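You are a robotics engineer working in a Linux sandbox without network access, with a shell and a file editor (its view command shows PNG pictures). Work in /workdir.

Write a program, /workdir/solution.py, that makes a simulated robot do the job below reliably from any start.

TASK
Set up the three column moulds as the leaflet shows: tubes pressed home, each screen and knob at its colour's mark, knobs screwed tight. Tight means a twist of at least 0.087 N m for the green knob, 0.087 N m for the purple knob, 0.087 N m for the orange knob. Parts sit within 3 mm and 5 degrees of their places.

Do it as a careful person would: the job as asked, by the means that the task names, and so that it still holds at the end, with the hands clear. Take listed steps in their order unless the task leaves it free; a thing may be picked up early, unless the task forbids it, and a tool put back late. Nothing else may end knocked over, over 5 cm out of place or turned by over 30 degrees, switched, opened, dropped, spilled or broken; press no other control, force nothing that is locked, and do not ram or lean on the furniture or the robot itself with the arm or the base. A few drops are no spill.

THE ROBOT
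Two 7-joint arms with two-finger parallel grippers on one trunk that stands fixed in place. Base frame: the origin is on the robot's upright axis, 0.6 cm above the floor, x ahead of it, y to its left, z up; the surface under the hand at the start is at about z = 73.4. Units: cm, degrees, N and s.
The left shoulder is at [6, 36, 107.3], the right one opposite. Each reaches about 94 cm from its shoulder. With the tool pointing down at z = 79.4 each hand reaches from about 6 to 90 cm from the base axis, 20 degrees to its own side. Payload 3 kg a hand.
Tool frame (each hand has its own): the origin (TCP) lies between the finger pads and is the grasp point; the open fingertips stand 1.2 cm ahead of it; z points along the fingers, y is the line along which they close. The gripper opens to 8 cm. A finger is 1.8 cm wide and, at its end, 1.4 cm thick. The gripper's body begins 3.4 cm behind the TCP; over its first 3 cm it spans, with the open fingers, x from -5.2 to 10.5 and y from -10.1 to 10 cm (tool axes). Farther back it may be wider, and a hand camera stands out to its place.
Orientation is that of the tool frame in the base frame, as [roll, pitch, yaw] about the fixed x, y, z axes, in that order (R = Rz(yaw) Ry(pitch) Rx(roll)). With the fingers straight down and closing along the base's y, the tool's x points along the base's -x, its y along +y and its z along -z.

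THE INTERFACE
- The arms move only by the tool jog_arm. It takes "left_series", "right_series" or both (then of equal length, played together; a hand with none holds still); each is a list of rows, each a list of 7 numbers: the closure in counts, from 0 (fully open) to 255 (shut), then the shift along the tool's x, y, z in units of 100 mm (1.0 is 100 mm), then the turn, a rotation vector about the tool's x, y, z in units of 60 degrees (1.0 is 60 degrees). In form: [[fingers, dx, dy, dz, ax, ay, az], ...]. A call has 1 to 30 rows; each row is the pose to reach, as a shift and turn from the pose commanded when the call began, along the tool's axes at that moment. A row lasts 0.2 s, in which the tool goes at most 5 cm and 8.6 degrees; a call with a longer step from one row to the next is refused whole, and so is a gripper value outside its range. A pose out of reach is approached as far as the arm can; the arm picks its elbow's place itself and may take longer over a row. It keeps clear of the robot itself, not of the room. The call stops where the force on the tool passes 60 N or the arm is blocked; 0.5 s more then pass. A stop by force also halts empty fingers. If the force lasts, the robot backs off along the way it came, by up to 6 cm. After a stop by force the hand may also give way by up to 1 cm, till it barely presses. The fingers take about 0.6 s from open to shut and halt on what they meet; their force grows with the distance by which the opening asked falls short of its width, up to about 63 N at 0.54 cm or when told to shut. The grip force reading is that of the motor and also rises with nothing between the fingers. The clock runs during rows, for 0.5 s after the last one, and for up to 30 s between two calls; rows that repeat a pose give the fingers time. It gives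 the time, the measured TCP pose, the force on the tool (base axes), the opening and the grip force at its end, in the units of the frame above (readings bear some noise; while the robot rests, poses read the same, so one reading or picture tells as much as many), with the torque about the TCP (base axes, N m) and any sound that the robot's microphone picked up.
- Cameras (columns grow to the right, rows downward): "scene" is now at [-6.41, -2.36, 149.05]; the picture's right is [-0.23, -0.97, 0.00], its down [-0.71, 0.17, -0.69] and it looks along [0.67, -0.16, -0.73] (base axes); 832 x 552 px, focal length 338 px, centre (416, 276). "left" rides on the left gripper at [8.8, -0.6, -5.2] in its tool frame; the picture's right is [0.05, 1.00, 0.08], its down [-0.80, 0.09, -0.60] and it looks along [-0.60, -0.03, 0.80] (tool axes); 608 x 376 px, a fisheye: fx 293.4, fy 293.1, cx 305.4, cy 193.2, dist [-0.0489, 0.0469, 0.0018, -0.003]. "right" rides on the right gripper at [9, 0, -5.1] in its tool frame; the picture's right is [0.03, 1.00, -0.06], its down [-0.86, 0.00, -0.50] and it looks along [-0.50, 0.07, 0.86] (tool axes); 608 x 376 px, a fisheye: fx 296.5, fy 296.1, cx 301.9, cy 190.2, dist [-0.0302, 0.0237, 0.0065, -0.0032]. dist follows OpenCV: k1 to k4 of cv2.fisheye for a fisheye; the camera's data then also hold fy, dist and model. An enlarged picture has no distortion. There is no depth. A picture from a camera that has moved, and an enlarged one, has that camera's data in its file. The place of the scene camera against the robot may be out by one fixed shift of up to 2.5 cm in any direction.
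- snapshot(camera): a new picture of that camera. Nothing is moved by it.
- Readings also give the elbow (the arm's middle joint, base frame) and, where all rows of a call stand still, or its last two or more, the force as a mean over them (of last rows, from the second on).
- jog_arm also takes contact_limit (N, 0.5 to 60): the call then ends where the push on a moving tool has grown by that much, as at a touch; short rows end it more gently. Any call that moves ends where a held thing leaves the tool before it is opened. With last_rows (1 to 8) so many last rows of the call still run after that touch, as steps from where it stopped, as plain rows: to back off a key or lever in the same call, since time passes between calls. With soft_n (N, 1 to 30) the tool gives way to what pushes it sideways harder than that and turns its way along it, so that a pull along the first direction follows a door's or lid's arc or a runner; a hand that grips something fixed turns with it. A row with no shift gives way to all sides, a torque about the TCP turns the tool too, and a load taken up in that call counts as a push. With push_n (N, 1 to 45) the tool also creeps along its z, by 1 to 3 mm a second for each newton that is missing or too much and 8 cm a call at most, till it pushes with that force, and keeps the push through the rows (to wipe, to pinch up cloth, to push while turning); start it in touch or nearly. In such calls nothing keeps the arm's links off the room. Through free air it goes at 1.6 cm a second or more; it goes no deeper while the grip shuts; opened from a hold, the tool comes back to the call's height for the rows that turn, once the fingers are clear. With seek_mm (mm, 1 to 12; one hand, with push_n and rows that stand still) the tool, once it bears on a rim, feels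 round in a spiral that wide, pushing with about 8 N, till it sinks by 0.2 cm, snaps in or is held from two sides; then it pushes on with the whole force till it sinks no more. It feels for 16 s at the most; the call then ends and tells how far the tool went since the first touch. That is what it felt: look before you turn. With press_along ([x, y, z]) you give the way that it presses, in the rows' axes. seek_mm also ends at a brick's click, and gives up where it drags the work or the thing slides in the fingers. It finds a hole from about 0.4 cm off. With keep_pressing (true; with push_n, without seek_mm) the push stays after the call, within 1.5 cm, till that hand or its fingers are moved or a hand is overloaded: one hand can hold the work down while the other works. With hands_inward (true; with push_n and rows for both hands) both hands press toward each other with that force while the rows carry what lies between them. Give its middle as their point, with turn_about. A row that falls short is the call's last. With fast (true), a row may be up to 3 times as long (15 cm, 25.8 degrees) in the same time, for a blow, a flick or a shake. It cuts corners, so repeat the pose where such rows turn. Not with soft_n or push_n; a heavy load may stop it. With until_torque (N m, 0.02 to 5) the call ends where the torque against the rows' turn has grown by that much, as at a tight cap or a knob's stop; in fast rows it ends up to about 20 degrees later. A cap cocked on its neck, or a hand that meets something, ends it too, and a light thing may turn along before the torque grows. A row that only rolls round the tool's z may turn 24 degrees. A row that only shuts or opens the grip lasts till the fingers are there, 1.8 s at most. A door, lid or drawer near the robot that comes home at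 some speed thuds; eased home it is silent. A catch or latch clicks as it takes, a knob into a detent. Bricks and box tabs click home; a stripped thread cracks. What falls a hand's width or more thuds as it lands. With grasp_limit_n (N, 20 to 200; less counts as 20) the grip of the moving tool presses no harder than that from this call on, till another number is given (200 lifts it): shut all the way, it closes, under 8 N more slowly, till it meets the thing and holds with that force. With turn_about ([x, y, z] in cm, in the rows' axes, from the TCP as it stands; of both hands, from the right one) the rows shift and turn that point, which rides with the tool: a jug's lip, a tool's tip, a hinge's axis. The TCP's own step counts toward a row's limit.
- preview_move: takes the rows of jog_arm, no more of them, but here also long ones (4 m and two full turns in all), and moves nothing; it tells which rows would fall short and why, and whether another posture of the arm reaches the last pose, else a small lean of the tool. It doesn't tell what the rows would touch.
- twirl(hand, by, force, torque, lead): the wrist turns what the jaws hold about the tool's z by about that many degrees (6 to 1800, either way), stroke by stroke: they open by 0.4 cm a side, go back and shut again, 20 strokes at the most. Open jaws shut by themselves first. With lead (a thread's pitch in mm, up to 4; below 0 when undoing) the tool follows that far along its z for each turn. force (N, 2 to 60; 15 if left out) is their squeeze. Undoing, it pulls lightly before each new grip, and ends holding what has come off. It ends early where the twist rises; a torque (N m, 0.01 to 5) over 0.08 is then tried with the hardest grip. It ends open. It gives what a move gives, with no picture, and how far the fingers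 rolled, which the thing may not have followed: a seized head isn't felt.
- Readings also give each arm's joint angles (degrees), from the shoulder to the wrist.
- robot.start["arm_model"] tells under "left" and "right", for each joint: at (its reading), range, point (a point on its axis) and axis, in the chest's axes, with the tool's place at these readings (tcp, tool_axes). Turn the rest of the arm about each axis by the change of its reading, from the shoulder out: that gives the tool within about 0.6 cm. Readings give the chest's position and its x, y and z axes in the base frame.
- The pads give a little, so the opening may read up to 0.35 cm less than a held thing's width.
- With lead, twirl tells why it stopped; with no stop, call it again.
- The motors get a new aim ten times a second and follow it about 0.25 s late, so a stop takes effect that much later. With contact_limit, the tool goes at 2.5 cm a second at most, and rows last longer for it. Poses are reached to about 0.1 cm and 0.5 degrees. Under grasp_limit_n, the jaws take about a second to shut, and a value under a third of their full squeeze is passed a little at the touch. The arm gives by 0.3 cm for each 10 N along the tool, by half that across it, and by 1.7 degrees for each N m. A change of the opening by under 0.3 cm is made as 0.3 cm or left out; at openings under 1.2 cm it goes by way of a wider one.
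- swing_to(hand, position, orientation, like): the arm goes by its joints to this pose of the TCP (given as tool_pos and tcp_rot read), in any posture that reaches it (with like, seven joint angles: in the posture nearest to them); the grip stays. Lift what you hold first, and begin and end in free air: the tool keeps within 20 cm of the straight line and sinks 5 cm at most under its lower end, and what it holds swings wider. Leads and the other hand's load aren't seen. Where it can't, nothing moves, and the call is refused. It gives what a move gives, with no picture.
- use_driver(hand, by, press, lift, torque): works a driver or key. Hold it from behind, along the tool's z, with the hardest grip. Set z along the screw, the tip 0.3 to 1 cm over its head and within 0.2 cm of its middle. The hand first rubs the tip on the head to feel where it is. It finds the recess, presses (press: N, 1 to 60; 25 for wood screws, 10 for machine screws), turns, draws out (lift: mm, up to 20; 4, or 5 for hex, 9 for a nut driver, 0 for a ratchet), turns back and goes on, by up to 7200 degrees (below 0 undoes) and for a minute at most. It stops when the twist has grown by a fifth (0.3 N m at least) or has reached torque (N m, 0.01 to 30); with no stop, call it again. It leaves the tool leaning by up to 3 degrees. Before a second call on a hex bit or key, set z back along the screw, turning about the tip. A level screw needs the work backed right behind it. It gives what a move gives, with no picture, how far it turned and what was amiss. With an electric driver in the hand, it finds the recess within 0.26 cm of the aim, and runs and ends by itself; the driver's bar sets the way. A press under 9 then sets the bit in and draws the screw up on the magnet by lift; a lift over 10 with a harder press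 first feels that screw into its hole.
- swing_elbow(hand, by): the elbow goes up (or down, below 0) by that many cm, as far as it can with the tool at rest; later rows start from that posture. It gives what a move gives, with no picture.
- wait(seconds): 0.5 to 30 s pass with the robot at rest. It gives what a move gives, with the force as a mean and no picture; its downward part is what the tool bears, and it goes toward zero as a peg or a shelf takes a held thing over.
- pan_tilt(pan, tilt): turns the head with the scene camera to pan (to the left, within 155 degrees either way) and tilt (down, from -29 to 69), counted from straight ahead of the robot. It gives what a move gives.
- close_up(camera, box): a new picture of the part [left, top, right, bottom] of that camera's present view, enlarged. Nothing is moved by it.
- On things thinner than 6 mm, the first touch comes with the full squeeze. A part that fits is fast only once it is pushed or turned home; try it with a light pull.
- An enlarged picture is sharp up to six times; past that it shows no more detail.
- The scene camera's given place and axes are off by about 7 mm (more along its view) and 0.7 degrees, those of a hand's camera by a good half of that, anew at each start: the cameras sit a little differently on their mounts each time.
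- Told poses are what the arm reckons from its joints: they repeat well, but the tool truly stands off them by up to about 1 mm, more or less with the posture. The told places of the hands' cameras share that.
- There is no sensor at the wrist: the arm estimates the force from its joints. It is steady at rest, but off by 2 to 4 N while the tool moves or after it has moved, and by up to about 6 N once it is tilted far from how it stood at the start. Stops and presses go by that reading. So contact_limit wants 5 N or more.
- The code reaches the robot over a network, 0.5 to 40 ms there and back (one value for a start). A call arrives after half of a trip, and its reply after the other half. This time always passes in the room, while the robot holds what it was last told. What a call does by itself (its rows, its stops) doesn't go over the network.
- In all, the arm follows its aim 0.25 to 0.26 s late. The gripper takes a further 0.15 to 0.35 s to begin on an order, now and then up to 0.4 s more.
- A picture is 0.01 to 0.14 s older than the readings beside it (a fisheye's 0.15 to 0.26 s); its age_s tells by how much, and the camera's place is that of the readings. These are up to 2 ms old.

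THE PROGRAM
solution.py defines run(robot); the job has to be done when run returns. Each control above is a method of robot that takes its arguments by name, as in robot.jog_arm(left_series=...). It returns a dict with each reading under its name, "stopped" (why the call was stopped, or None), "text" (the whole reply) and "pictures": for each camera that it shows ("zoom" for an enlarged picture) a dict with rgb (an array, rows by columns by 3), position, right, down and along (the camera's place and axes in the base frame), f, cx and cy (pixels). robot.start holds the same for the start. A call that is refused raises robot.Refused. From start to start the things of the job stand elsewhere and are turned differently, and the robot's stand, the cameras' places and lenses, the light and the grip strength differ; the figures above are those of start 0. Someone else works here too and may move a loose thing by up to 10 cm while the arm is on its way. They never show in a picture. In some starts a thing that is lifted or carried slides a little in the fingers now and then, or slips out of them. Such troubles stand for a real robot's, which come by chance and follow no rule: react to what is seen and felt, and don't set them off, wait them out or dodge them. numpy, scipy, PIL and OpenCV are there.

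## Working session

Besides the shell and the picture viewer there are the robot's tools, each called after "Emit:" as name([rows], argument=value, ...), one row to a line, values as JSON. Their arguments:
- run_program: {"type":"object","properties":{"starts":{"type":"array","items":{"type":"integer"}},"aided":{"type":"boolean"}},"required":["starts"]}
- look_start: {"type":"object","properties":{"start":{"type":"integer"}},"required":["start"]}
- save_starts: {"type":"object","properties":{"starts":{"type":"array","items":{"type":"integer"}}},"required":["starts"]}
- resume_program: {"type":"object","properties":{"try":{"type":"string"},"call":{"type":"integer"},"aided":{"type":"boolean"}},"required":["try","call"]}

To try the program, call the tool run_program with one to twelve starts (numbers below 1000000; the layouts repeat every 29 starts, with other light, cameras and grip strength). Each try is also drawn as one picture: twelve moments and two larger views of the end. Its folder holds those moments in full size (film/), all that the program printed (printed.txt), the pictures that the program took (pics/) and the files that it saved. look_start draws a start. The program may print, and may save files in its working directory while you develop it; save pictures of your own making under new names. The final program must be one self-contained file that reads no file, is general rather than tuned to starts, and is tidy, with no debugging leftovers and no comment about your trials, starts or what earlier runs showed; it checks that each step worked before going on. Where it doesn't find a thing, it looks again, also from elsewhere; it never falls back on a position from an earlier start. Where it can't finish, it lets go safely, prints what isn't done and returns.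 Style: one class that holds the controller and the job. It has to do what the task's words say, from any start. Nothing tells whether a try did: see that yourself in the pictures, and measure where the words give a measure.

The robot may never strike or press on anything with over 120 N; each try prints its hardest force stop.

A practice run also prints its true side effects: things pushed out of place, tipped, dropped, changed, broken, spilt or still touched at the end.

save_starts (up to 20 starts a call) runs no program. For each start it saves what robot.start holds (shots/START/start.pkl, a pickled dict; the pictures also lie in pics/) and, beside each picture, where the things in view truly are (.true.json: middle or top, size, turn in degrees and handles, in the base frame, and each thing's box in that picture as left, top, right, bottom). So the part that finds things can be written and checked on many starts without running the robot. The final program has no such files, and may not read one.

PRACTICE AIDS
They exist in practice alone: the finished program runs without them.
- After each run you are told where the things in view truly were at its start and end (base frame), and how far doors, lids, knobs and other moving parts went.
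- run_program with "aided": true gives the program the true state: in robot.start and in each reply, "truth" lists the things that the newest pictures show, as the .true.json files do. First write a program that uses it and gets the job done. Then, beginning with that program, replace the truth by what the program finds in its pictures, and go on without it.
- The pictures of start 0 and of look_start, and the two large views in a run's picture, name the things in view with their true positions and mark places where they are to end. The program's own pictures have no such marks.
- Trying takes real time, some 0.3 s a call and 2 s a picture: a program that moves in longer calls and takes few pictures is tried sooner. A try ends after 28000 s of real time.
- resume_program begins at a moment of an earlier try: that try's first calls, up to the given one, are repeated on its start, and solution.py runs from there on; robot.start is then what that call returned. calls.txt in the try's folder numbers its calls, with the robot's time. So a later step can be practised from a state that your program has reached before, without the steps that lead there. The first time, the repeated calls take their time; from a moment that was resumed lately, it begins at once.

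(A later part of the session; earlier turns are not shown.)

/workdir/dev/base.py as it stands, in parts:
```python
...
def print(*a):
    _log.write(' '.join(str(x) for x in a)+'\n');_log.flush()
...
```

```bash
cd /workdir && sed -n 371,730p src/d_job.py; cat src/z_dev.py; cat tools/drops.py tools/ed.py tools/ev.py tools/resume.py; cat dev/util.py dev/tq.py
```

```text
                if cost < (best.cost if best else np.inf):
                    stance = usable[k], picks.cost[usable[k]].argmin()
                    best = Record(cost=cost, hand=hand, part=part, origin=origin, goal=goal, seat=seat,
                                  pick=picks.tools[stance], room=picks.room[stance],
                                  place=places.tools[k, places.cost[k].argmin()])
        return best

    def plan_stroke(self, seat):
        """The hand, first tool pose and angle of the best clear stroke round a knob."""
        pose = self.home_of("knob", seat)
        grasps = grid([1.7 * self.size], [sign * lean for lean in LEANS if lean < 40 for sign in (-1, 1)])
        best = Record(cost=np.inf)
        for hand, arm in self.arms.items():
            around = stances(arm, pose, grasps, (0, HOVER), self.gap_for("knob", picking=False),
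                             self.obstacles(*seat.parts.values()), self.table, 40)
            for angle in range(45, 271, 15):
                least = np.min([np.roll(around.room, k, axis=1) for k in range(int(angle / AZIMUTH_STEP) + 1)], axis=0)
                costs = 600 / angle + abs(grasps[:, 1:]) / 8 + 1.5 * np.clip(1.5 - least, 0, 2) ** 2 + (hand == "left")
                costs[(least <= 0) | (grasps[:, 1:] != 0) & (angle > 195)] = np.inf
                k = np.unravel_index(costs.argmin(), costs.shape)
                if costs[k] < best.cost:
                    best = Record(cost=costs[k], hand=hand, tool=around.tools[k], angle=angle)
        if best.cost == np.inf:
            raise Setback(f"there is no room to turn the {seat.colour} knob")
        return best

    def free_spots(self, part, keep_free=()):
        """Places on the bare table that the right hand reaches easily, the roomiest first."""
        obstacles = np.vstack([self.obstacles(part), *keep_free])
        tall = np.vstack([obstacles[obstacles[:, 2] > self.table + 6.5], np.zeros(3)])
        clear, clear_above = (cKDTree(points[:, :2]).query(self.bare[:, :2])[0] for points in (obstacles, tall))
        reach = np.linalg.norm((self.bare - self.arms["right"].shoulder)[:, :2], axis=1)
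        carry = np.linalg.norm((self.bare - part.pose[:3, 3])[:, :2], axis=1)
        near_edge = cKDTree(self.bare).query(self.bare - (8, 0, 0))[0]
        merit = 20 + np.minimum(clear, 8) + (np.minimum(clear_above, 14) - near_edge) / 2
        merit -= abs(reach - 62) / 6 + carry / 12
        merit[(clear < SHAPES[part.kind]["radius"] + 1.5) | (reach > 75) | (carry < 5) & (part.pose[2, 2] > 0.9)] = 0
        return [pose[:3, 3] for pose in peaks(merit, frame(self.bare), 6, 7)]

    def home_of(self, kind, seat):
        return frame(seat.position + STEPS[kind].seat * self.size * UP)

    def heights_for(self, kind, seat):
        """How far over its goal a part first meets the column, and from how far over it the hand looks."""
        entry = STEPS[kind].entry * self.size if seat else 0
        return entry, entry + (4.5 if kind == "guide" or not seat else 3.0)

    def rises_for(self, kind, seat):
        return (0, HOVER, self.heights_for(kind, seat)[1])

    def gap_for(self, kind, picking):
        return min(STEPS[kind].width * self.size + (2.2 if picking else 1.3), FULL_GAP)

    def fitted(self):
        return [part for seat in self.seats for part in seat.parts.values()]

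    def parts(self):
        return self.loose + self.fitted()

    def points_of(self, part):
        return apply(part.pose, surface(part.kind, self.size))

    def obstacles(self, *ignored):
        return np.vstack([self.fixtures] + [self.points_of(part) for part in self.parts()
                                            if not any(part is other for other in ignored)])

    # Seeing

    def find_seats(self):
        """Finds the base plate, calibrates the cameras on its rings and reads the colour marks."""
        for hand in self.arms:
            self.park(hand)
        self.call("pan_tilt", pan=-12, tilt=42)
        self.call("wait", seconds=0.5)
        self.lenses["scene"] = self.call("snapshot", camera="scene")["pictures"]["scene"]
        for middle in grid((78, 62, 94), (-16, 4, -36), [self.table]):
            view = self.look("scene", middle + grid((-15, 15), (-28, 28), (0, 3)))
            plate = find_plate(view, middle, (14, 26), self.size)
            if plate is not None:
                break
        else:
            raise Setback("the base plate was not found")
        seen = [("scene", view, ring_poses(*plate, self.size))]
        eye = view.pose[:3, 3]
        size = self.size * (eye[2] - self.table) / (eye[2] - plate[2])
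        guess = np.r_[eye + (plate[:3] - eye) * size / self.size, plate[3], size]
        for hand, viewpoints in VIEWPOINTS.items():
            for offset, azimuth, lean in viewpoints:
                self.follow(hand, sweep(self.arms[hand], self.tool(hand), pointing(guess[:3] + offset, azimuth, lean)))
                view = self.look(hand, guess[:3] + grid((-7, 7), (-17, 17), [2]))
                plate = find_plate(view, guess[:3], (8, 18), size)
                if plate is not None:
                    seen.append((hand, view, ring_poses(*plate, size)))
            self.park(hand)
        if len(seen) < 4:
            raise Setback("the hands' cameras did not find the base plate")
        plate, corrections = calibrate(seen, guess)
        self.corrections.update(corrections)
        self.table, self.size = plate[2], plate[4]
        self.log_calibration(seen, plate)  #dev
        rings = ring_poses(*plate)
        self.plate = rings[1]
        view = self.look("scene", apply(rings, grid((PLATE.front, PLATE.back), (-4, 4), [PLATE.top])).reshape(-1, 3))
        label = grid(PLATE.label + span(0.6, 0.2), span(2.3, 0.2), [PLATE.top])
        tones = [tone_at(view, points) for points in apply(rings, label)]
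        colours = max(itertools.permutations(HUES), key=lambda order: sum(map(hue_match, tones, order)))
        self.log('colours', colours, [round(hue_match(t, c), 2) for t, c in zip(tones, colours)])  #dev
        self.seats = [Record(position=ring[:3, 3], colour=colour, parts={}, pressed=False, tight=False, tries=0)
                      for ring, colour in zip(rings, colours)]

    def survey(self):
        """Finds all parts that are not fitted yet: from the head, then from the hands while some are missing."""
        wanted = Counter((kind, seat.colour if kind in COLOURED else None)
                         for seat in self.seats for kind in STEPS if kind not in seat.parts)
        tiles = grid(*(np.linspace(*limits, 2 * count + 1)[1::2] for limits, count in ((WORK_AREA.x, 2), (WORK_AREA.y, 4))))
        half = (tiles[-1] - tiles[0]) / (2, 6) + 0.5
        tiles = np.c_[tiles, np.full(len(tiles), self.table)]
        extent = grid((-half[0] - 1, half[0] + 1), (-half[1] - 2, half[1] + 2), (0, 12))
        sightings = [found for seat in self.seats if next_kind(seat) in self.dropped for found in self.find_on(seat)]

        def search(view, tile, kinds, fallen):
            step = 0.45 if fallen else 0.3
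            spots = self.resting_points(tile + grid(span(half[0], step), span(half[1], step), [0]))
            if fallen and self.bare is not None:
                spots = spots[cKDTree(self.bare).query(spots)[0] < 7]
            for kind in kinds if len(spots) else ():
                view.blockers = self.blockers("scene", *self.loose)
                rests = fallen_poses(kind, self.size) if fallen else [np.eye(4)]
                sightings.extend(found for found in find_parts(view, kind, self.size, spots, rests, step)
                                 if not overlaps(found, self.fitted(), self.size))
            self.loose = self.sort_out(sightings, wanted)
            return {kind for kind, _ in wanted - Counter((part.kind, part.colour) for part in self.loose)}

        views = [self.look("scene", tile + extent) for tile in tiles]
        missing = set()
        for view, tile in zip(views, tiles):
            missing = search(view, tile, {kind for kind, _ in wanted}, fallen=False)
        suspects = missing | self.dropped & {kind for kind, _ in wanted}
        for view, tile in zip(views, tiles):
            missing = search(view, tile, suspects, fallen=True)
        if self.bare is None:
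            self.map_fixtures()
        for tile in tiles:
            if not missing:
                break
            hand = "left" if tile[1] > 10 else "right"
            outward = (tile - self.arms[hand].shoulder) * (1, 1, 0)
            place = tile - unit(outward) * max(10, np.linalg.norm(outward) - 70) + 30 * UP
            try:
                self.travel(hand, pointing(place, np.degrees(np.arctan2(outward[1], outward[0])), 0))
            except Setback:
                continue
            view = self.look(hand, tile + extent)
            search(view, tile, missing, fallen=False)
            missing = search(view, tile, missing, fallen=True)
        self.log_survey(missing)  #dev
        for seat, part in itertools.product(self.seats, self.loose):
            if self.sits_home(part, seat) and (part.kind != "tube" or seat.pressed):
                seat.parts[part.kind] = part
                self.loose = [other for other in self.loose if other is not part]

    def resting_points(self, spots):
        """The spots, lifted onto the plate where they lie within it."""
        x, y, _ = apply(np.linalg.inv(self.plate), spots).T
        return spots + np.outer((x > PLATE.front) & (x < PLATE.back) & (abs(y) < PLATE.side), PLATE.top * self.size * UP)

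    def sort_out(self, sightings, wanted):
        """The best sightings that do not overlap each other, as many of each sort as are wanted."""
        def trust(sighting):
            axis = axis_of(sighting, self.size)
            return sighting.support - 0.1 * sum(abs(axis_of(part, self.size) - axis).max() < 1
                                                for part in self.doubted if part.kind == sighting.kind)

        distinct = []
        for sighting in sorted(sightings, key=lambda one: (0.4 - trust(one)) * one.length ** 0.7):
            if trust(sighting) > 0.36 and not overlaps(sighting, distinct, self.size):
                distinct.append(sighting)
        distinct.sort(key=trust, reverse=True)
        return [part for sort, count in wanted.items()
                for part in [one for one in distinct if (one.kind, one.colour) == sort][:count]]

    def map_fixtures(self):
        """Notes the plate, the leaflet and whatever else stands on the table, and where the table is bare."""
        plate = apply(self.plate, grid(np.linspace(PLATE.front, PLATE.back, 8), np.linspace(-PLATE.side, PLATE.side, 21),
                                       [PLATE.top]))
        view = self.look("scene", grid((WORK_AREA.x[0], 170), (WORK_AREA.y[0] - 5, WORK_AREA.y[1] + 10), [self.table]))
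        known = [self.points_of(part) for part in self.parts()] + [np.vstack([plate + UP, plate - PLATE.top * UP])]
        self.bare, walls = map_table(view, self.table, known)
        self.fixtures = np.vstack([plate, walls[in_work_area(walls, 8)]])

    def find_fitted(self, camera, seat):
        """The sighting of a mould's next part in its place, or None."""
        part = self.next_part(seat)
        found = self.examine(camera, part, (STEPS[part.kind].play / 2,) * 2 + (0, 0, 0, 0))
        return found if found and self.sits_home(found, seat) else None

    def find_on(self, seat):
        """What the head sees of a mould's next part, in its place or caught on the way there."""
        found = self.find_fitted("scene", seat) or self.examine("scene", self.next_part(seat, 0.8),
                                                                (0.1, 0.1, 0.4, 4, 4, 0))
        return [found] if found else []

    def next_part(self, seat, height=0.0):
        kind = next_kind(seat)
        return Record(kind=kind, colour=seat.colour if kind in COLOURED else None,
                      pose=raised(self.home_of(kind, seat), height))

    def sits_home(self, part, seat):
        miss = part.pose[:3, 3] - self.home_of(part.kind, seat)[:3, 3]
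        return (part.kind == next_kind(seat) and np.linalg.norm(miss) < STEPS[part.kind].play
                and angle_between(part.pose[:3, 2], UP) < 3)

    def examine(self, camera, part, spread):
        """A close look at a part: its sighting near where it is thought to be, or None."""
        shape = scaled_shape(part.kind, self.size)
        view = self.look(camera, (self.points_of(part)[:, None] + circle(2 * spread[0] + 0.5, 0, 4)).reshape(-1, 3))
        view.blockers = self.blockers(camera, part)
        found = locate(view, shape, part.pose, spread)
        found.kind, found.colour = part.kind, part.colour
        self.log_fit('examine ' + part.kind, found, part.pose)  #dev
        return found if is_convincing(found) else None

    def blockers(self, camera, *ignored):
        """What may hide a part from a camera: the other parts and that hand's fingers."""
        parts = self.parts() + ([self.held.part] if self.held else [])
        blockers = [(part.pose, scaled_shape(part.kind, self.size).solids) for part in parts
                    if not any(part is other for other in ignored)]
        if camera in self.arms:
            for side in (-1, 1):
                finger = self.tool(camera) @ frame((0, side * (self.gap(camera) / 2 + 0.9), 0))
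                blockers.append((finger, [(-1, 1.25, -3.4, 1.25)]))
        return blockers

    def look(self, camera, points):
        """An enlarged picture that takes in the points."""
        lens = self.lenses[camera]
        pose = told_pose(lens)
        if camera in self.arms:
            self.call("wait", seconds=0.5)
            pose = self.tool(camera) @ self.mounts[camera]
        box = picture_box(lens, pose @ self.corrections[camera], points)
        return make_view(self.call("close_up", camera=camera, box=box)["pictures"]["zoom"], self.corrections[camera])

    # Moving

    def call(self, control, **arguments):
        try:
            reply = getattr(self.robot, control)(**arguments)
        except self.robot.Refused as refusal:
            raise Setback(f"{control} was refused ({refusal})") from refusal
        self.state.update(reply)
        self.snaps += any("heard" in line and "snap" in line for line in reply["text"].splitlines())
        self.log_call(control, reply)  #dev
        return reply

    def tool(self, hand):
        turn = Rotation.from_euler("xyz", self.state[f"{hand}_tcp_rot"], degrees=True)
        return frame(self.state[f"{hand}_tool_pos"], turn.as_rotvec(degrees=True))

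    def gap(self, hand):
        return self.state[f"{hand}_finger_gap"]

    def force(self, hand):
        return self.state[f"{hand}_ft_force"][2]

    def twist(self, hand):
        return self.state[f"{hand}_wrist_torque"][2]

    def jog(self, hand, rows, **options):
        """Runs rows of shifts and turns; gives the reason if they were stopped."""
        closure = round(255 * (1 - float(self.openings[hand]) / FULL_GAP))
        series = [[closure, *row] for row in (rows / np.repeat((10, 60), 3)).tolist()]
        stopped = self.call("jog_arm", **{f"{hand}_series": series}, **options)["stopped"]
        if self.held and self.held.hand == hand:
            kind = self.held.part.kind
            if "left the tool" in (stopped or "") or self.gap(hand) < 0.35 * STEPS[kind].width:
                self.held = None
                self.dropped.add(kind)
                raise Setback(f"the {kind} slipped out of the fingers")
        return stopped

    def jog_through(self, hand, poses, **options):
        for some in np.array_split(within_reach(self.arms[hand], poses), (len(poses) + 23) // 24):
            steps = np.linalg.inv(self.tool(hand)) @ some
            stopped = self.jog(hand, np.c_[steps[:, :3, 3], turn_of(steps)], **options)
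            if stopped or np.linalg.norm(self.tool(hand)[:3, 3] - some[-1, :3, 3]) > 1.2:
                return stopped or "it fell short"
        return None

    def follow(self, hand, poses):
        stopped = self.jog_through(hand, poses)
        if stopped:
            raise Setback(f"the {hand} arm stopped, as {stopped}")

    def settle(self, hand, goal, within=0.05):
        """Goes straight to a pose nearby, and corrects what is left over."""
        for _ in range(2):
            miss = np.linalg.inv(self.tool(hand)) @ goal
            if max(np.linalg.norm(miss[:3, 3]), np.linalg.norm(turn_of(miss)[:2]) / 6) > within:
                self.follow(hand, np.vstack([straight(self.tool(hand), goal, 1.2), [goal]]))

    def feel_toward(self, hand, goal, beyond=0.0):
        """Goes down to a pose, or so far beyond it, till it meets something; gives the height that is left.

        The force reading drifts, so an early touch counts only if it comes again at the same height.
        """
        left = np.inf
        for _ in range(4):
            self.jog_through(hand, straight(self.tool(hand), raised(goal, -beyond), 0.3), contact_limit=8)
            before, left = left, self.tool(hand)[2, 3] - goal[2, 3]
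            if left > 0.25: self.log_state(hand, 'early touch %.2f' % left)  #dev
            if left < 0.25 or before - left < 0.15:
                break
        return left

    def push(self, hand, rows, force, **options):
        self.jog(hand, rows, push_n=force, press_along=(-self.tool(hand)[2, :3]).tolist(), **options)

    def unload(self, hand, idle):
        """Takes back what the arm has given under a downward push."""
        back = max(self.force(hand) - idle, 0) * ARM_GIVE * self.tool(hand)[2, :3]
        self.jog(hand, np.outer((1, 1), np.r_[back, 0, 0, 0]))

    def set_fingers(self, hand, gap, **options):
        self.openings[hand] = gap
        self.jog(hand, np.zeros((1, 6)), **options)

    def travel(self, hand, goal):
        """Takes a hand to a pose along a clear way, with the other hand out of the way."""
        self.park(next(other for other in self.arms if other != hand))
        self.follow(hand, self.way_to(hand, goal))

    def way_to(self, hand, goal):
        holding = self.held and self.held.hand == hand
        load = (part_boxes(self.held.part.kind, self.size), self.held.pose) if holding else None
        path = route(self.arms[hand], self.tool(hand), goal, max(self.gap(hand), self.openings[hand]),
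                     self.obstacles(), self.table, load)
        if path is None:
            raise Setback(f"there is no clear way for the {hand} hand")
        return path

    def is_parked(self, hand):
        return np.linalg.norm(self.tool(hand)[:3, 3] - PARKING[hand][0]) < 3

    def park(self, hand):
        if not self.is_parked(hand):
            self.follow(hand, self.way_to(hand, pointing(*PARKING[hand], 0)))
#DEVMETHODS


def run(robot):
    MouldSetter(robot).run()

    ncall = 0
    logfile = None

    def log(self, *a):
        if self.logfile is None:
            self.logfile = open('log.txt', 'w')
            np.set_printoptions(precision=2, suppress=True, linewidth=200)
        self.logfile.write('[%d %.0f] ' % (self.ncall, self.state['t']) + ' '.join(str(x) for x in a) + '\n')
        self.logfile.flush()

    def log_call(self, control, reply):
        self.ncall += 1
        for l in reply['text'].split('\n'):
            if control in ('jog_arm', 'wait') and not l.startswith(('left_', 'right_', 'chest', 'head', 't:', 'right joints', 'left joints')) and 'as much as was asked' not in l and 'stops so far' not in l and l.strip():
                self.log('   >', l[:260])

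    def log_state(self, h, tag):
        st = self.state
        self.log('  ', tag, st[h + '_tool_pos'], 'F', st[h + '_ft_force'], 'M', st[h + '_wrist_torque'], 'gap', st[h + '_finger_gap'], 'q', [round(x) for x in st[h + '_joint angles']])

    def log_fit(self, tag, found, pose, pivot=None):
        R = np.eye(3) if pivot is None else pivot[:3, :3]
        near = min(self.seats, key=lambda s: np.linalg.norm(s.position[:2] - pose[:2, 3]))
        d = found.pose[:3, 3] - near.position
        self.log('  ', tag, 'sup %.2f vis %.2f' % (found.support, found.visible), 'd', (found.pose[:3, 3] - pose[:3, 3]) @ R,
                 'turn', turn_onto(pose[:3, 2], found.pose[:3, 2]) @ R, *(('seat', d / (1, 1, self.size)) if np.hypot(*d[:2]) < 2 and pivot is None else ()))

    def dump(self):
        import pickle
        keep = {k: v for k, v in self.__dict__.items() if k not in ('robot', 'logfile', 'state', 'lenses') and not callable(v)}
        keep['lenses'] = {c: {k: (np.shape(v) if k == 'rgb' else v) for k, v in p.items()} for c, p in self.lenses.items()}
        keep['state'] = {k: v for k, v in self.state.items() if k != 'pictures'}
        pickle.dump(keep, open('state_%04d.pkl' % self.ncall, 'wb'))

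    def log_move(self, m):
        def t(T):
            return '%s tilt %.0f roll %.0f' % (T[:3, 3], angle_between(T[:3, 2], -UP), posture(self.arms[m.hand], T[None]).roll[0] + 45 * self.arms[m.hand].side)
        self.dump()
        self.log('MOVE', m.part.kind, m.part.colour, m.hand, '->', m.seat.colour if m.seat else 'table', 'cost %.1f room %.2f' % (m.cost, m.room), t(m.pick), '=>', t(m.place))

    def log_calibration(self, seen, plate):
        self.log('CAL', len(seen), plate[:4], 'size %.4f' % plate[4], {c: np.r_[T[:3, 3], turn_of(T)] for c, T in self.corrections.items()})

    def log_survey(self, missing):
        self.log('SURVEY missing', missing, '; '.join('%s %s %s %.2f%s' % (p.colour or '', p.kind, p.pose[:2, 3].round(1), p.support, '' if p.pose[2, 2] > 0.9 else ' FALLEN %s' % p.pose[:3, 2]) for p in self.loose))
"""practice build that lets go of some parts on the way, to exercise the recovery; no tightening"""
import subprocess,sys
subprocess.run(['python3','/workdir/build.py'])
s=open('/workdir/solution.py').read()
s=s[:s.index('def run(robot)')]+'''
class Job(MouldSetter):
    def tighten(self, seat):
        seat.tight = True

    def travel(self, hand, goal):
        if not hasattr(self, 'dice'):
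            self.dice = np.random.default_rng(int(100 * sum(self.robot.start['left_tool_pos'])) + %s)
            self.todo = {k: self.dice.integers(3) for k in self.dice.choice(%s, %s, replace=False)}
        kind = self.held.part.kind if self.held else None
        if kind in self.todo and sum(kind in s.parts for s in self.seats) >= self.todo[kind]:
            del self.todo[kind]
            path = self.way_to(hand, goal)
            k = int(self.dice.random() ** 1.5 * 0.8 * len(path))
            if k: self.follow(hand, path[:k])
            self.log('LET GO', kind, k, len(path), (self.tool(hand) @ self.held.pose)[:3, 3])
            self.held = None
            self.openings[hand] = self.gap(hand) + 0.6
            self.follow(hand, path[k:k + 2])
            self.set_fingers(hand, 0)
            self.dropped.add(kind)
            self.dump()
            raise Setback(f"the {kind} was let go for practice")
        super().travel(hand, goal)


def run(robot):
    Job(robot).run()
''' % (sys.argv[1], sys.argv[3:] or list('cup tube screen guide knob'.split()), sys.argv[2])
open('/workdir/solution.py','w').write(s)
def edit(name,*pairs):
    f=f'/workdir/src/{name}.py';s=open(f).read()
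    for a,b in zip(pairs[::2],pairs[1::2]):
        if isinstance(a,tuple):
            assert s.count(a[0])==1,('start',a[0],s.count(a[0]));i=s.index(a[0]);j=s.index(a[1],i+1);s=s[:i]+b+s[j:]
        else:
            assert s.count(a)==1,(a,s.count(a));s=s.replace(a,b)
    open(f,'w').write(s)
"""ev.py run [from to]: events after setbacks, compact"""
import sys,re
run=sys.argv[1];a,b=(int(x) for x in sys.argv[2:4]) if len(sys.argv)>3 else (0,1e9)
show=0;last=None
for l in open(f'/workdir/runs/{run}/log.txt'):
    m=re.match(r'\[(\d+) ',l)
    if not m or not a<=int(m[1])<=b: continue
    l=re.sub(r'\s+',' ',l).replace('[ ','[').replace(' ]',']');l=re.sub(r'^\[(\d+) \d+\]',r'\1',l);l=re.sub(r'(\d\d\.\d)\d',r'\1',l)
    if 'SURVEY' in l:
        items=[x for x in l.split(';') if 'FALLEN' in x]
        t=l.split()[0]+' SURVEY '+re.search(r'missing (set\(\)|\{.*?\})',l)[1]+' '+';'.join(re.sub(r'.*missing (set\(\)|\{.*?\})','',x) for x in items)
        if show: print(t[:230])
    elif 'SETBACK' in l or 'LET GO' in l or 'CRASH' in l or 'heard: t' in l or 'stopped in' in l and 'touch' not in l:
        show=3
        if 'for practice' not in l: print(l[:150])
    elif 'MOVE' in l and show:
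        show-=1;print(l[:170])
"""resume.py state.pkl [extra.py]: dev build that starts from a dumped state"""
import sys,base64,zlib,subprocess
subprocess.run(['python3','/workdir/build.py'])
s=open('/workdir/solution.py').read()
s=s[:s.index('def run(robot)')]
extra=open(sys.argv[2]).read() if len(sys.argv)>2 else 'Job = MouldSetter\n'
s+=extra+'''
def run(robot):
    import pickle,zlib,base64
    o=Job(robot);d=pickle.loads(zlib.decompress(base64.b64decode(%r)))
    for p in d['lenses'].values(): p['rgb']=np.zeros(p['rgb'],np.uint8)
    o.__dict__.update(d)
    survey=o.survey
    def once(): o.survey=survey
    o.find_seats=lambda:None;o.survey=once
    o.call('wait',seconds=0.5)
    o.run()
''' % base64.b64encode(zlib.compress(open(sys.argv[1],'rb').read())).decode()
s=s.replace("o=Job(robot);","o=Job.__new__(Job);o.robot=robot;")
open('/workdir/solution.py','w').write(s)
import sys,json,pickle,glob,os,re,time
sys.path.insert(0,'/workdir')
from solution import *
import solution as S
from PIL import Image
np.set_printoptions(precision=2,suppress=True,linewidth=200)
def pic(f):
    d=json.load(open(f.replace('.png','.json')));d['rgb']=np.array(Image.open(f).convert('RGB'));return d
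def zooms(run):
    """call number -> file"""
    calls=[int(l.split()[0]) for l in open(run+'/calls.txt') if 'close_up' in l]
    fs=sorted(glob.glob(run+'/pics/*_zoom.png'),key=lambda f:int(os.path.basename(f).split('_')[0]))
    return dict(zip(calls[-len(fs):] if len(fs)<len(calls) and 0 else calls,fs))
class R_:
    class Refused(Exception): pass
class Q(MouldSetter):
    def __init__(self): pass
    def log(self,*a): print(*a)
    def dump(self): pass
def state(f,cls=Q):
    o=cls.__new__(cls);o.__dict__.update(pickle.load(open(f,'rb')));o.robot=R_()
    for p in o.lenses.values(): p['rgb']=np.zeros(p['rgb'],np.uint8)
    return o
def draw(view,items,out=None):
    im=np.uint8(view.rgb).copy()
    for shape,pose,c in items:
        p,_,_=visible_outline(view,view.pose,shape,pose,shape.radius/16)
        for u in project(view,apply(pose,p)): cv2.circle(im,tuple(np.int32(u.round()).tolist()),1,c,-1)
    if out: Image.fromarray(im).save(out)
    return im
# symbolic planning from the first state dump of runs
import sys;sys.path.insert(0,'/workdir/dev')
from util import *
from tp import Off
import warnings;warnings.filterwarnings('ignore')
for run in sys.argv[1:]:
    fs=sorted(glob.glob('/workdir/'+run+'/state_*.pkl'))
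    if not fs: continue
    o=state(fs[0],Off);o.rows=0;o.shifts=[];o.hist='';o.quiet=len(sys.argv)>2;t0=time.time()
    for s in o.seats: s.tries=0;s.pressed=False
    try:
        for k in STEPS:o.do_step(k)
    except RuntimeError as e: print('FAIL',e)
    print(run[5:],o.hist,o.shifts,'rows',o.rows,'%.0fs'%(time.time()-t0))
```

```bash
cd /workdir && python3 build.py && cat dev/tp.py && for s in 0 2 3 5 7 8 10 13; do echo == $s; python3 tools/ev.py 022_start$s | head -14 | cut -c1-200; done
```

```text
1482 lines
# offline: survey on stored tiles, then plan the whole job symbolically
import pickle,time,sys,os
sys.path.insert(0,'/workdir');sys.path.insert(0,'/workdir/tools');os.chdir('/tmp')
from solution import *
import solution as S
cal=pickle.load(open('/workdir/dev/calib.pkl','rb'))
class R: 
    class Refused(Exception): pass
class Off(MouldSetter):
    quiet=False
    def log(self,*a):
        if not self.quiet: print(*a)
    def dump(self): pass
    def follow(self,h,poses):
        T=poses[-1];self.rows+=len(poses);self.state[h+'_tool_pos']=T[:3,3];self.state[h+'_tcp_rot']=Rotation.from_matrix(T[:3,:3]).as_euler('xyz',degrees=True)
    def look(self,c,pts):
        if c!='scene': raise RuntimeError('hand view')
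        m=pts.mean(0)
        if np.ptp(pts[:,0])>80: return make_view(self.d['scene'],self.corrections[c])
        return make_view(min(self.d['tiles'],key=lambda t:np.hypot(t[0]-m[0],t[1]-m[1]))[2],self.corrections[c])
    def pick(self,m):
        self.openings[m.hand]=self.gap_for(m.part.kind,True);self.travel(m.hand,raised(m.pick,HOVER))
        self.loose=[o for o in self.loose if o is not m.part];self.held=Record(hand=m.hand,part=m.part,pose=np.linalg.inv(m.pick)@m.origin)
        self.openings[m.hand]=0;self.state[m.hand+'_finger_gap']=STEPS[m.part.kind].width
    def place(self,m):
        self.travel(m.hand,raised(m.place,self.heights_for(m.part.kind,m.seat)[1]));m.part.pose=m.goal;self.held=None
        self.follow(m.hand,[raised(m.place,HOVER)]);self.openings[m.hand]=self.gap_for(m.part.kind,False)
        if m.seat: m.seat.parts[m.part.kind]=m.part
        else: self.loose.append(m.part);self.shifts.append(m.part.kind)
        self.hist+='%s%s%d/%d '%(m.part.kind[0],'L' if m.hand=='left' else '',round(angle_between(m.pick[:3,2],-UP)),round(angle_between(m.place[:3,2],-UP)))
    def tighten(self,seat):
        st=self.plan_stroke(seat);self.travel(st.hand,raised(st.tool,HOVER));seat.tight=True;self.hist+='[%s%d/%d] '%(st.hand[0],st.angle,round(angle_between(st.tool[:3,2],-UP)))
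    def recover(self): raise RuntimeError('setback')
def make(s):
    r=R();r.start=pickle.load(open(f'/workdir/shots/{s}/start.pkl','rb'));o=Off(r);o.rows=0;o.shifts=[];o.hist=''
    o.d=pickle.load(open(f'/workdir/runs/005_start{s}/survey.pkl','rb'));P,fix=cal[s];o.corrections.update(fix);o.table=P[2];o.size=P[4]
    rings=ring_poses(*P);o.plate=rings[1];o.seats=[Record(position=r[:3,3],colour=c,parts={},tight=False,tries=0,pressed=False) for r,c in zip(rings,HUES)]
    for h in o.arms:o.park(h)
    return o
if __name__=='__main__':
  np.set_printoptions(precision=1,suppress=True,linewidth=200);ims=[]
  import warnings;warnings.filterwarnings('ignore')
  for s in [int(a) for a in sys.argv[1:]] or cal:
    t0=time.time();o=make(s);o.quiet=len(sys.argv)!=2
    try:
        o.survey();t1=time.time()
        v=make_view(o.d['scene'],o.corrections['scene']);im=o.d['scene']['rgb'].copy()
        for pts,c in((o.fixtures,(255,0,0)),(o.bare,(0,255,0))):
            for u in project(v,pts):cv2.circle(im,tuple(np.int32(u).tolist()),0,c,1)
        ims.append(im[130:380,150:650])
        for k in STEPS:o.do_step(k)
    except RuntimeError as e: print('FAIL',e)
    print(s,o.hist,o.shifts,'rows',o.rows,'%.0fs'%(time.time()-t0))
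  while len(ims)%4: ims.append(ims[0]*0)
  cv2.imwrite('/tmp/m.png',np.vstack([np.hstack(ims[k:k+4]) for k in range(0,len(ims),4)])[...,::-1])
== 0
124 > stopped in row 3 (right hand): the held thing left the tool; the commanded pose is now the measured one 
124 SETBACK the cup slipped out of the fingers 
139 SURVEY set() 
139 MOVE cup None right -> orange cost 0.3 room 2.38 [67.1 0.04 76.0] tilt 0 roll 15 => [78.0 -27.4 77.7] tilt 0 roll -15 
146 SETBACK the fingers met something on the way to the cup 
161 SURVEY set() 
161 MOVE cup None right -> orange cost 0.4 room 1.46 [67.5 -6.94 76.0] tilt 0 roll 37 => [78.0 -27.4 77.7] tilt 0 roll -15 
181 MOVE screen green right -> table cost 0.3 room 2.19 [82.8 -47.1 88.4] tilt 0 roll 7 => [62.9 -64.1 88.4] tilt 0 roll -15 
190 LET GO screen 8 14 [69.5 -48.3 78.9] 
204 SURVEY set() 
204 MOVE guide None right -> table cost 10.7 room 0.74 [92.6 -40.8 75.2] tilt 35 roll -167 => [62.6 -6.71 75.2] tilt 35 roll -54 
214 LET GO guide 7 24 [86.6 -33.8 85.4] 
215 > heard: thud 
229 SURVEY set() 
== 2
102 LET GO cup 22 53 [75.9 -1.82 86.2] 
103 > heard: thud 
119 SURVEY set() 
119 SETBACK there is no clear way to take a cup 
129 SURVEY set() 
129 SETBACK there is no clear way to take a cup 
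139 SURVEY set() 
139 SETBACK there is no clear way to take a cup 
149 SURVEY set() 
149 MOVE tube None right -> green cost 0.3 room 1.63 [62.4 13.5 83.4] tilt 0 roll 15 => [80.0 -11.8 85.5] tilt 0 roll -15 
174 MOVE tube None right -> purple cost 1.5 room 1.22 [72.4 10.1 83.4] tilt 6 roll -16 => [79.3 -21.8 85.5] tilt 6 roll -16 
197 MOVE screen green right -> green cost 1.3 room 3.31 [60.4 -58.2 88.1] tilt 6 roll -17 => [80.0 -11.8 90.2] tilt 6 roll -16 
227 LET GO screen 2 18 [85.5 -39.5 80.8] 
245 SURVEY set()  purple screen [85.2 -39.3] 0.63 FALLEN [0.7 -0.71 -0.11]
== 3
62 LET GO cup 0 11 [59.4 8.12 79.6] 
83 SURVEY set() 
83 MOVE cup None right -> purple cost 0.0 room 3.40 [60.7 6.15 76.6] tilt 0 roll -15 => [79.2 -18.5 78.1] tilt 0 roll -15 
104 MOVE cup None right -> green cost 3.7 room 0.77 [76.4 6.79 76.6] tilt 12 roll -8 => [79.6 -9.06 78.1] tilt 12 roll -18 
107 SETBACK the cup is not where it was seen 
124 SURVEY set() 
124 MOVE cup None right -> green cost 0.2 room 2.67 [68.7 2.85 76.6] tilt 0 roll -8 => [79.6 -9.06 78.1] tilt 0 roll -15 
145 MOVE cup None right -> orange cost 10.1 room 0.30 [83.3 0.48 76.6] tilt 25 roll -190 => [78.8 -27.9 78.1] tilt 25 roll -74 
166 MOVE tube None right -> green cost 4.1 room 1.40 [65.6 23.0 83.7] tilt 18 roll -9 => [79.6 -9.06 85.7] tilt 18 roll -19 
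176 LET GO tube 1 11 [67.0 19.8 79.8] 
197 SURVEY set() 
197 MOVE tube None right -> green cost 2.3 room 0.83 [69.0 15.5 83.8] tilt 6 roll -0 => [79.6 -9.06 85.7] tilt 6 roll -16 
227 MOVE tube None left -> table cost 3.1 room 2.64 [76.5 18.0 83.8] tilt 0 roll 7 => [67.7 2.26 83.8] tilt 0 roll 15 
248 MOVE tube None right -> orange cost 0.2 room 2.65 [67.7 2.21 83.7] tilt 0 roll -23 => [78.8 -27.9 85.7] tilt 0 roll -15 
== 5
75 SETBACK the cup is not where it was seen 
87 SURVEY set() 
87 MOVE cup None right -> purple cost 0.2 room 1.75 [70.9 -30.7 77.3] tilt 0 roll -30 => [79.2 -10.0 78.9] tilt 0 roll -15 
108 MOVE cup None left -> green cost 6.2 room 1.19 [71.8 13.0 77.3] tilt 6 roll -95 => [78.5 0.33 78.9] tilt 6 roll 8 
122 LET GO cup 3 18 [73.0 10.8 80.1] 
138 SURVEY set() 
138 MOVE cup None right -> green cost 4.4 room 0.41 [73.1 10.6 77.3] tilt 12 roll -17 => [78.5 0.33 78.9] tilt 12 roll -17 
158 MOVE knob orange right -> table cost 2.0 room 0.46 [69.9 1.04 76.6] tilt 0 roll 23 => [60.6 -4.82 76.6] tilt 0 roll -15 
178 MOVE tube None right -> orange cost 0.3 room 2.01 [56.2 22.1 85.2] tilt 0 roll 15 => [79.9 -20.4 87.4] tilt 0 roll -15 
214 > stopped in row 4 (right hand): the held thing left the tool; the commanded pose is now the measured one 
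214 SETBACK the tube slipped out of the fingers 
231 SURVEY set() 
231 MOVE tube None right -> green cost 3.9 room 1.58 [64.9 23.6 85.2] tilt 18 roll -27 => [78.5 0.33 87.4] tilt 18 roll -19 
258 MOVE tube None left -> purple cost 11.7 room 2.53 [74.9 23.8 85.2] tilt 25 roll -0 => [79.2 -10.0 87.4] tilt 25 roll 19 
== 7
138 LET GO tube 2 11 [69.7 -52.2 80.1] 
158 SURVEY set()  tube [63.1 -49.3] 0.74 FALLEN [-0.1 1. -0.]
158 MOVE tube None right -> table cost 14.0 room 0.33 [62.9 -47.9 76.7] tilt 35 roll 53 => [66.3 -51.4 84.4] tilt 56 roll -131 
179 MOVE tube None right -> purple cost 0.0 room 3.40 [50.5 -57.9 84.4] tilt 0 roll -15 => [76.0 -26.1 86.4] tilt 0 roll -15 
208 > stopped in row 2 (right hand): the force on the tool passed its limit at 66 N (the readings are from after the stop); the commanded pose is now 
214 MOVE tube None right -> orange cost 0.4 room 3.39 [66.3 -51.4 84.4] tilt 0 roll -15 => [74.8 -35.9 86.4] tilt 0 roll -45 
249 MOVE tube None left -> table cost 12.0 room 0.16 [86.0 3.03 84.4] tilt 25 roll 37 => [69.1 -0.21 84.4] tilt 25 roll -14 
269 MOVE tube None right -> green cost 0.4 room 3.01 [69.1 -0.21 84.5] tilt 0 roll -15 => [77.1 -16.2 86.4] tilt 0 roll -30 
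317 > heard: thud 
317 > stopped in row 10 (right hand): the held thing left the tool; the commanded pose is now the measured one 
317 SETBACK the guide slipped out of the fingers 
329 SURVEY set()  guide [69.8 -48.5] 0.83 FALLEN [0. -0. -1.]
329 MOVE screen purple right -> purple cost 0.0 room 3.40 [61.1 12.2 89.0] tilt 0 roll -15 => [76.0 -26.1 91.1] tilt 0 roll -15 
349 MOVE screen orange right -> orange cost 2.6 room 1.88 [87.1 -48.4 89.0] tilt 12 roll -17 => [74.8 -35.9 91.1] tilt 12 roll -18 
== 8
199 LET GO tube 3 9 [74.3 20.8 79.6] 
215 SURVEY set() 
215 MOVE tube None right -> purple cost 5.9 room 1.23 [70.2 19.2 84.8] tilt 18 roll -9 => [81.5 -12.0 86.9] tilt 18 roll -37 
247 MOVE screen purple right -> purple cost 2.6 room 3.17 [62.2 -44.8 89.6] tilt 12 roll -20 => [81.5 -12.0 91.6] tilt 12 roll -17 
266 MOVE screen green right -> green cost 3.9 room 3.13 [80.3 -47.5 89.6] tilt 18 roll -20 => [80.9 -1.99 91.6] tilt 18 roll -27 
299 LET GO screen 2 14 [92.3 -37.0 79.9] 
315 SURVEY set()  orange screen [86.7 -39.9] 0.72 FALLEN [-0.86 -0.5 -0.11]
315 MOVE screen orange right -> table cost 16.6 room 0.11 [80.6 -43.4 76.3] tilt 40 roll 93 => [70.2 -51.1 76.3] tilt 40 roll 52 
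335 MOVE screen orange right -> table cost 13.4 room 1.80 [70.6 -51.1 76.3] tilt 41 roll 55 => [70.2 -51.1 76.3] tilt 40 roll 52 
353 MOVE screen orange right -> table cost 13.3 room 1.81 [70.2 -51.1 76.3] tilt 41 roll 52 => [70.2 -51.1 76.3] tilt 40 roll 52 
698 SETBACK the knob is not where it was seen 
713 SURVEY set()  orange screen [71.3 -44.2] 0.70 FALLEN [-0.09 -0.99 -0.11]
713 MOVE knob green right -> green cost 4.1 room 0.95 [70.4 -10.9 76.5] tilt 12 roll 0 => [80.9 -1.99 95.0] tilt 12 roll -8 
== 10
116 SETBACK the cup is not where it was seen 
129 SURVEY set() 
129 MOVE cup None right -> green cost 5.1 room 0.38 [66.6 6.38 76.7] tilt 12 roll -27 => [81.1 -5.97 78.3] tilt 12 roll -17 
148 MOVE tube None right -> purple cost 0.4 room 1.03 [60.3 18.7 84.4] tilt 0 roll -23 => [81.4 -16.1 86.6] tilt 0 roll -15 
174 MOVE tube None right -> orange cost 2.5 room 0.69 [71.3 12.7 84.4] tilt 6 roll -16 => [81.7 -26.3 86.6] tilt 6 roll -24 
209 LET GO tube 0 8 [90.7 16.2 79.6] 
225 SURVEY set() 
225 MOVE tube None left -> green cost 8.6 room 1.23 [89.4 13.1 84.5] tilt 25 roll 10 => [81.1 -5.97 86.6] tilt 25 roll 20 
253 MOVE screen orange right -> orange cost 0.4 room 3.15 [60.8 -48.4 89.2] tilt 0 roll -15 => [81.7 -26.3 91.3] tilt 0 roll -15 
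277 MOVE screen purple right -> purple cost 1.4 room 3.32 [70.5 -54.6 89.2] tilt 6 roll -16 => [81.4 -16.1 91.3] tilt 6 roll -24 
306 LET GO screen 0 19 [79.2 -45.5 79.5] 
322 SURVEY set() 
322 MOVE screen green right -> green cost 3.0 room 3.24 [79.0 -44.2 89.2] tilt 12 roll -18 => [81.1 -5.97 91.3] tilt 12 roll -17 
333 SETBACK the right arm stopped, as it fell short 
== 13
83 LET GO cup 5 14 [64.4 -31.2 79.1] 
128 SURVEY {'knob'}  cup [72.5 -10.8] 0.70 FALLEN [-0.11 -0.99 -0.]
128 MOVE cup None right -> table cost 8.9 room 0.78 [86.9 -5.72 76.4] tilt 30 roll -168 => [63.1 -22.2 76.4] tilt 30 roll -31 
149 MOVE cup None right -> orange cost 0.0 room 2.74 [63.1 -22.2 76.5] tilt 0 roll -15 => [75.1 -36.0 77.9] tilt 0 roll -15 
156 SETBACK the fingers met something on the way to the cup 
173 SURVEY set() 
173 MOVE knob green right -> table cost 9.0 room -0.15 [68.1 -29.5 75.8] tilt 6 roll 13 => [64.0 -36.6 75.8] tilt 6 roll -13 
193 MOVE cup None right -> purple cost 0.5 room 1.30 [63.1 -22.1 76.4] tilt 0 roll -53 => [76.1 -26.4 77.9] tilt 0 roll -15 
210 MOVE cup None right -> orange cost 0.2 room 2.06 [64.0 -27.7 76.4] tilt 0 roll -15 => [75.1 -36.0 77.9] tilt 0 roll -22 
341 LET GO screen 7 19 [66.8 -33.1 86.1] 
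342 > heard: thud 
361 SURVEY set()  green screen [63.7 -23.4] 0.62 FALLEN [-0.48 0.87 -0.11]
361 MOVE screen orange right -> orange cost 0.1 room 3.40 [61.2 -61.1 88.2] tilt 0 roll -8 => [75.1 -36.0 90.2] tilt 0 roll -15 
382 MOVE screen purple right -> purple cost 8.2 room 0.25 [88.9 -63.2 88.2] tilt 25 roll -28 => [76.1 -26.4 90.2] tilt 25 roll -57 
```

```bash
cd /workdir && ls runs/022_start2 | head -50; ls runs/022_start2/film; cat dev/t4.py; ls start0/pics
```

```text
calls.txt
film
film.png
log.txt
pics
printed.txt
solution.py
state_0052.pkl
state_0071.pkl
state_0091.pkl
state_0104.pkl
state_0149.pkl
state_0174.pkl
state_0197.pkl
state_0219.pkl
state_0229.pkl
state_0281.pkl
state_0301.pkl
state_0312.pkl
00_0s.png
01_24s.png
02_66s.png
03_94s.png
04_120s.png
05_153s.png
06_223s.png
07_276s.png
08_342s.png
09_443s.png
10_620s.png
11_721s.png
from util import *
S_=[]
for run,c,p in (('022_start0',567,(68.2,-6.8,74.7)),('022_start0',568,(68.2,-6.8,74.7)),('022_start2',324,(56.6,-27.0,74.3)),('022_start2',336,(56.6,-27.0,74.3))):
    run='../runs/'+run;o=state(sorted(glob.glob(run+'/state_*'))[-1]);P=pic(zooms(run)[c]);cam='scene' if P['position'][0]<10 else 'right';v=make_view(P,o.corrections[cam])
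    sh=scaled_shape('knob',o.size)
    rests=[frame(turn=h*UP)@frame(turn=(0,63,0))@frame(-1.25*o.size*UP) for h in range(0,360,15)]
    pl=frame(np.array(p)+grid(span(.4,.1),span(.4,.1),[0]))
    sc=np.array([match(v,sh,pl@r,0.15) for r in rests]);i,j=np.unravel_index(sc.argmax(),sc.shape)
    f=fit_pose(v,sh,pl[j]@rests[i],(.3,.3,.03,0,0,5));u=project(v,np.array([p]))[0];r=int(2.4*v.f/np.linalg.norm(v.pose[:3,3]-p));k=380/(2*r)
    im=cv2.resize(cv2.getRectSubPix(np.uint8(v.rgb),(2*r,2*r),tuple(u)),(380,380),interpolation=cv2.INTER_CUBIC)
    for q in project(v,apply(f.pose,visible_outline(v,v.pose,sh,f.pose,.15)[0])): cv2.circle(im,tuple(np.int32((q-u)*k+190).tolist()),2,(255,0,0),-1)
    S_.append(im);print(f.support)
Image.fromarray(np.hstack(S_)).save('/tmp/m.png')
000_left.json
000_left.png
000_right.json
000_right.png
000_scene.json
000_scene.png
```

```bash
cd /workdir && for r in runs/017_start* runs/022_start10; do echo -n "$(basename $r): "; grep -a "gripped" $r/log.txt | sed -E 's/.*q \[([-0-9]+), ([-0-9]+), ([-0-9]+),.*/\3/' | tr '\n' ' '; echo; done; python3 - <<'E'
import pickle,sys
sys.path.insert(0,'/workdir')
d=pickle.load(open('/workdir/runs/022_start2/state_0052.pkl','rb'))
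for k,v in d['state'].items():
    if 'joint' in k or 'elbow' in k or 'tool_pos' in k or 'rot' in k: print(k,v)
print(d['state']['arm_model']['right'])
print(d['arms'])
E
head -5 runs/022_start2/calls.txt
```

```text
017_start1: 9 -6 8 12 13 10 -19 -14 -6 1 2 8 11 11 4 6 2 
017_start11: 8 -2 -18 -15 1 5 20 6 -8 -9 -3 4 7 12 0 4 -3 
017_start12: 13 14 5 2 1 2 15 8 5 13 12 20 20 6 6 
017_start15: 8 14 13 1 14 -36 13 -128 18 -2 -1 7 13 10 6 17 0 6 
017_start16: 0 10 6 8 8 7 2 2 4 8 13 6 12 1 7 
017_start18: 8 1 15 12 9 10 12 16 -1 4 1 5 4 11 14 13 10 5 8 
017_start3: 10 6 30 8 11 18 6 22 4 7 4 8 9 16 11 7 -2 
017_start4: 13 14 5 -5 16 19 0 5 15 5 4 16 14 8 4 
017_start5: 13 2 10 13 21 2 -7 -18 -25 -24 -23 -31 -31 1 
017_start6: 10 27 11 8 15 2 -2 11 -3 3 2 8 4 14 8 2 4 
017_start7: 12 -3 16 6 -7 -12 24 12 10 10 0 -14 -46 -39 -27 -36 -28 5 
017_start9: 31 22 13 35 19 24 32 19 22 25 26 29 22 31 33 8 11 
022_start10: -1 -50 -48 -24 -26 -27 48 50 -123 -128 -103 -101 -98 -98 -99 -100 -101 -98 -98 -99 -98 -97 -98 -97 -96 -97 -99 -97 -114 -114 -116 -107 -112 
left_tool_pos [38.24, 62.0, 112.25]
left_tcp_rot [179.6, 0.1, -145.1]
left_joint angles [-69.1, -28.8, 26.5, 136.7, 12.8, 69.8, -15.2]
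left_elbow [6.3, 26.5, 138.6]
right_tool_pos [28.12, -72.04, 111.99]
right_tcp_rot [180.0, -0.1, 125.2]
right_joint angles [-31.2, -26.1, -24.0, 135.6, -11.1, 69.0, 5.8]
right_elbow [-1.79, -35.21, 139.0]
right joints allow a turn about the tool's z of [120.0, -260.0]
left joints allow a turn about the tool's z of [210.0, -180.0]
{'at': [4.99, -28.06, 4.52, 146.53, 2.44, 61.42, 7.78], 'range': [[-164.0, 164.0], [-99.0, 99.0], [-164.0, 164.0], [6.0, 174.0], [-164.0, 164.0], [-33.0, 179.0], [-209.0, 119.0]], 'point': [[6.0, -36.0, 0.0], [6.0, -36.0, 0.0], [-8.81, -37.29, 27.89], [-1.63, -36.01, 31.75], [35.64, -30.54, 20.66], [35.64, -30.54, 20.66], [44.37, -29.33, 9.97]], 'axis': [[0.0, 0.0, 1.0], [-0.0871, 0.9962, 0.0], [-0.4686, -0.041, 0.8825], [-0.1561, 0.987, -0.0371], [0.8704, 0.1197, -0.4776], [-0.1361, 0.9907, 0.0003], [0.0009, 0.0005, -1.0]], 'slides': [False, False, False, False, False, False, False], 'tcp': [44.38, -29.33, -0.03], 'tool_axes': [[-1.0, -0.0008, -0.0008], [-0.0008, 1.0, 0.0005], [0.0009, 0.0005, -1.0]]}
{'right': namespace(shoulder=array([  6.0056, -36.0024, 107.3   ]), side=np.float64(-1.0), roll=array([-209.,  119.]), upper=np.float64(32.653935444292166), fore=np.float64(39.26782270511061), hand=np.float64(20.698471), offset=np.float64(8.803501266293262), crank=np.float64(0.21170269878457956)), 'left': namespace(shoulder=array([  6.0344,  35.9976, 107.3   ]), side=np.float64(1.0), roll=array([-209.,  119.]), upper=np.float64(32.656714470381125), fore=np.float64(39.27861122799533), hand=np.float64(20.696239999999996), offset=np.float64(8.803051339896639), crank=np.float64(0.21163782665641986))}
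1 3.5 s jog_arm
2 7.8 s jog_arm
3 8.9 s pan_tilt
4 9.9 s wait
5 9.9 s snapshot
```

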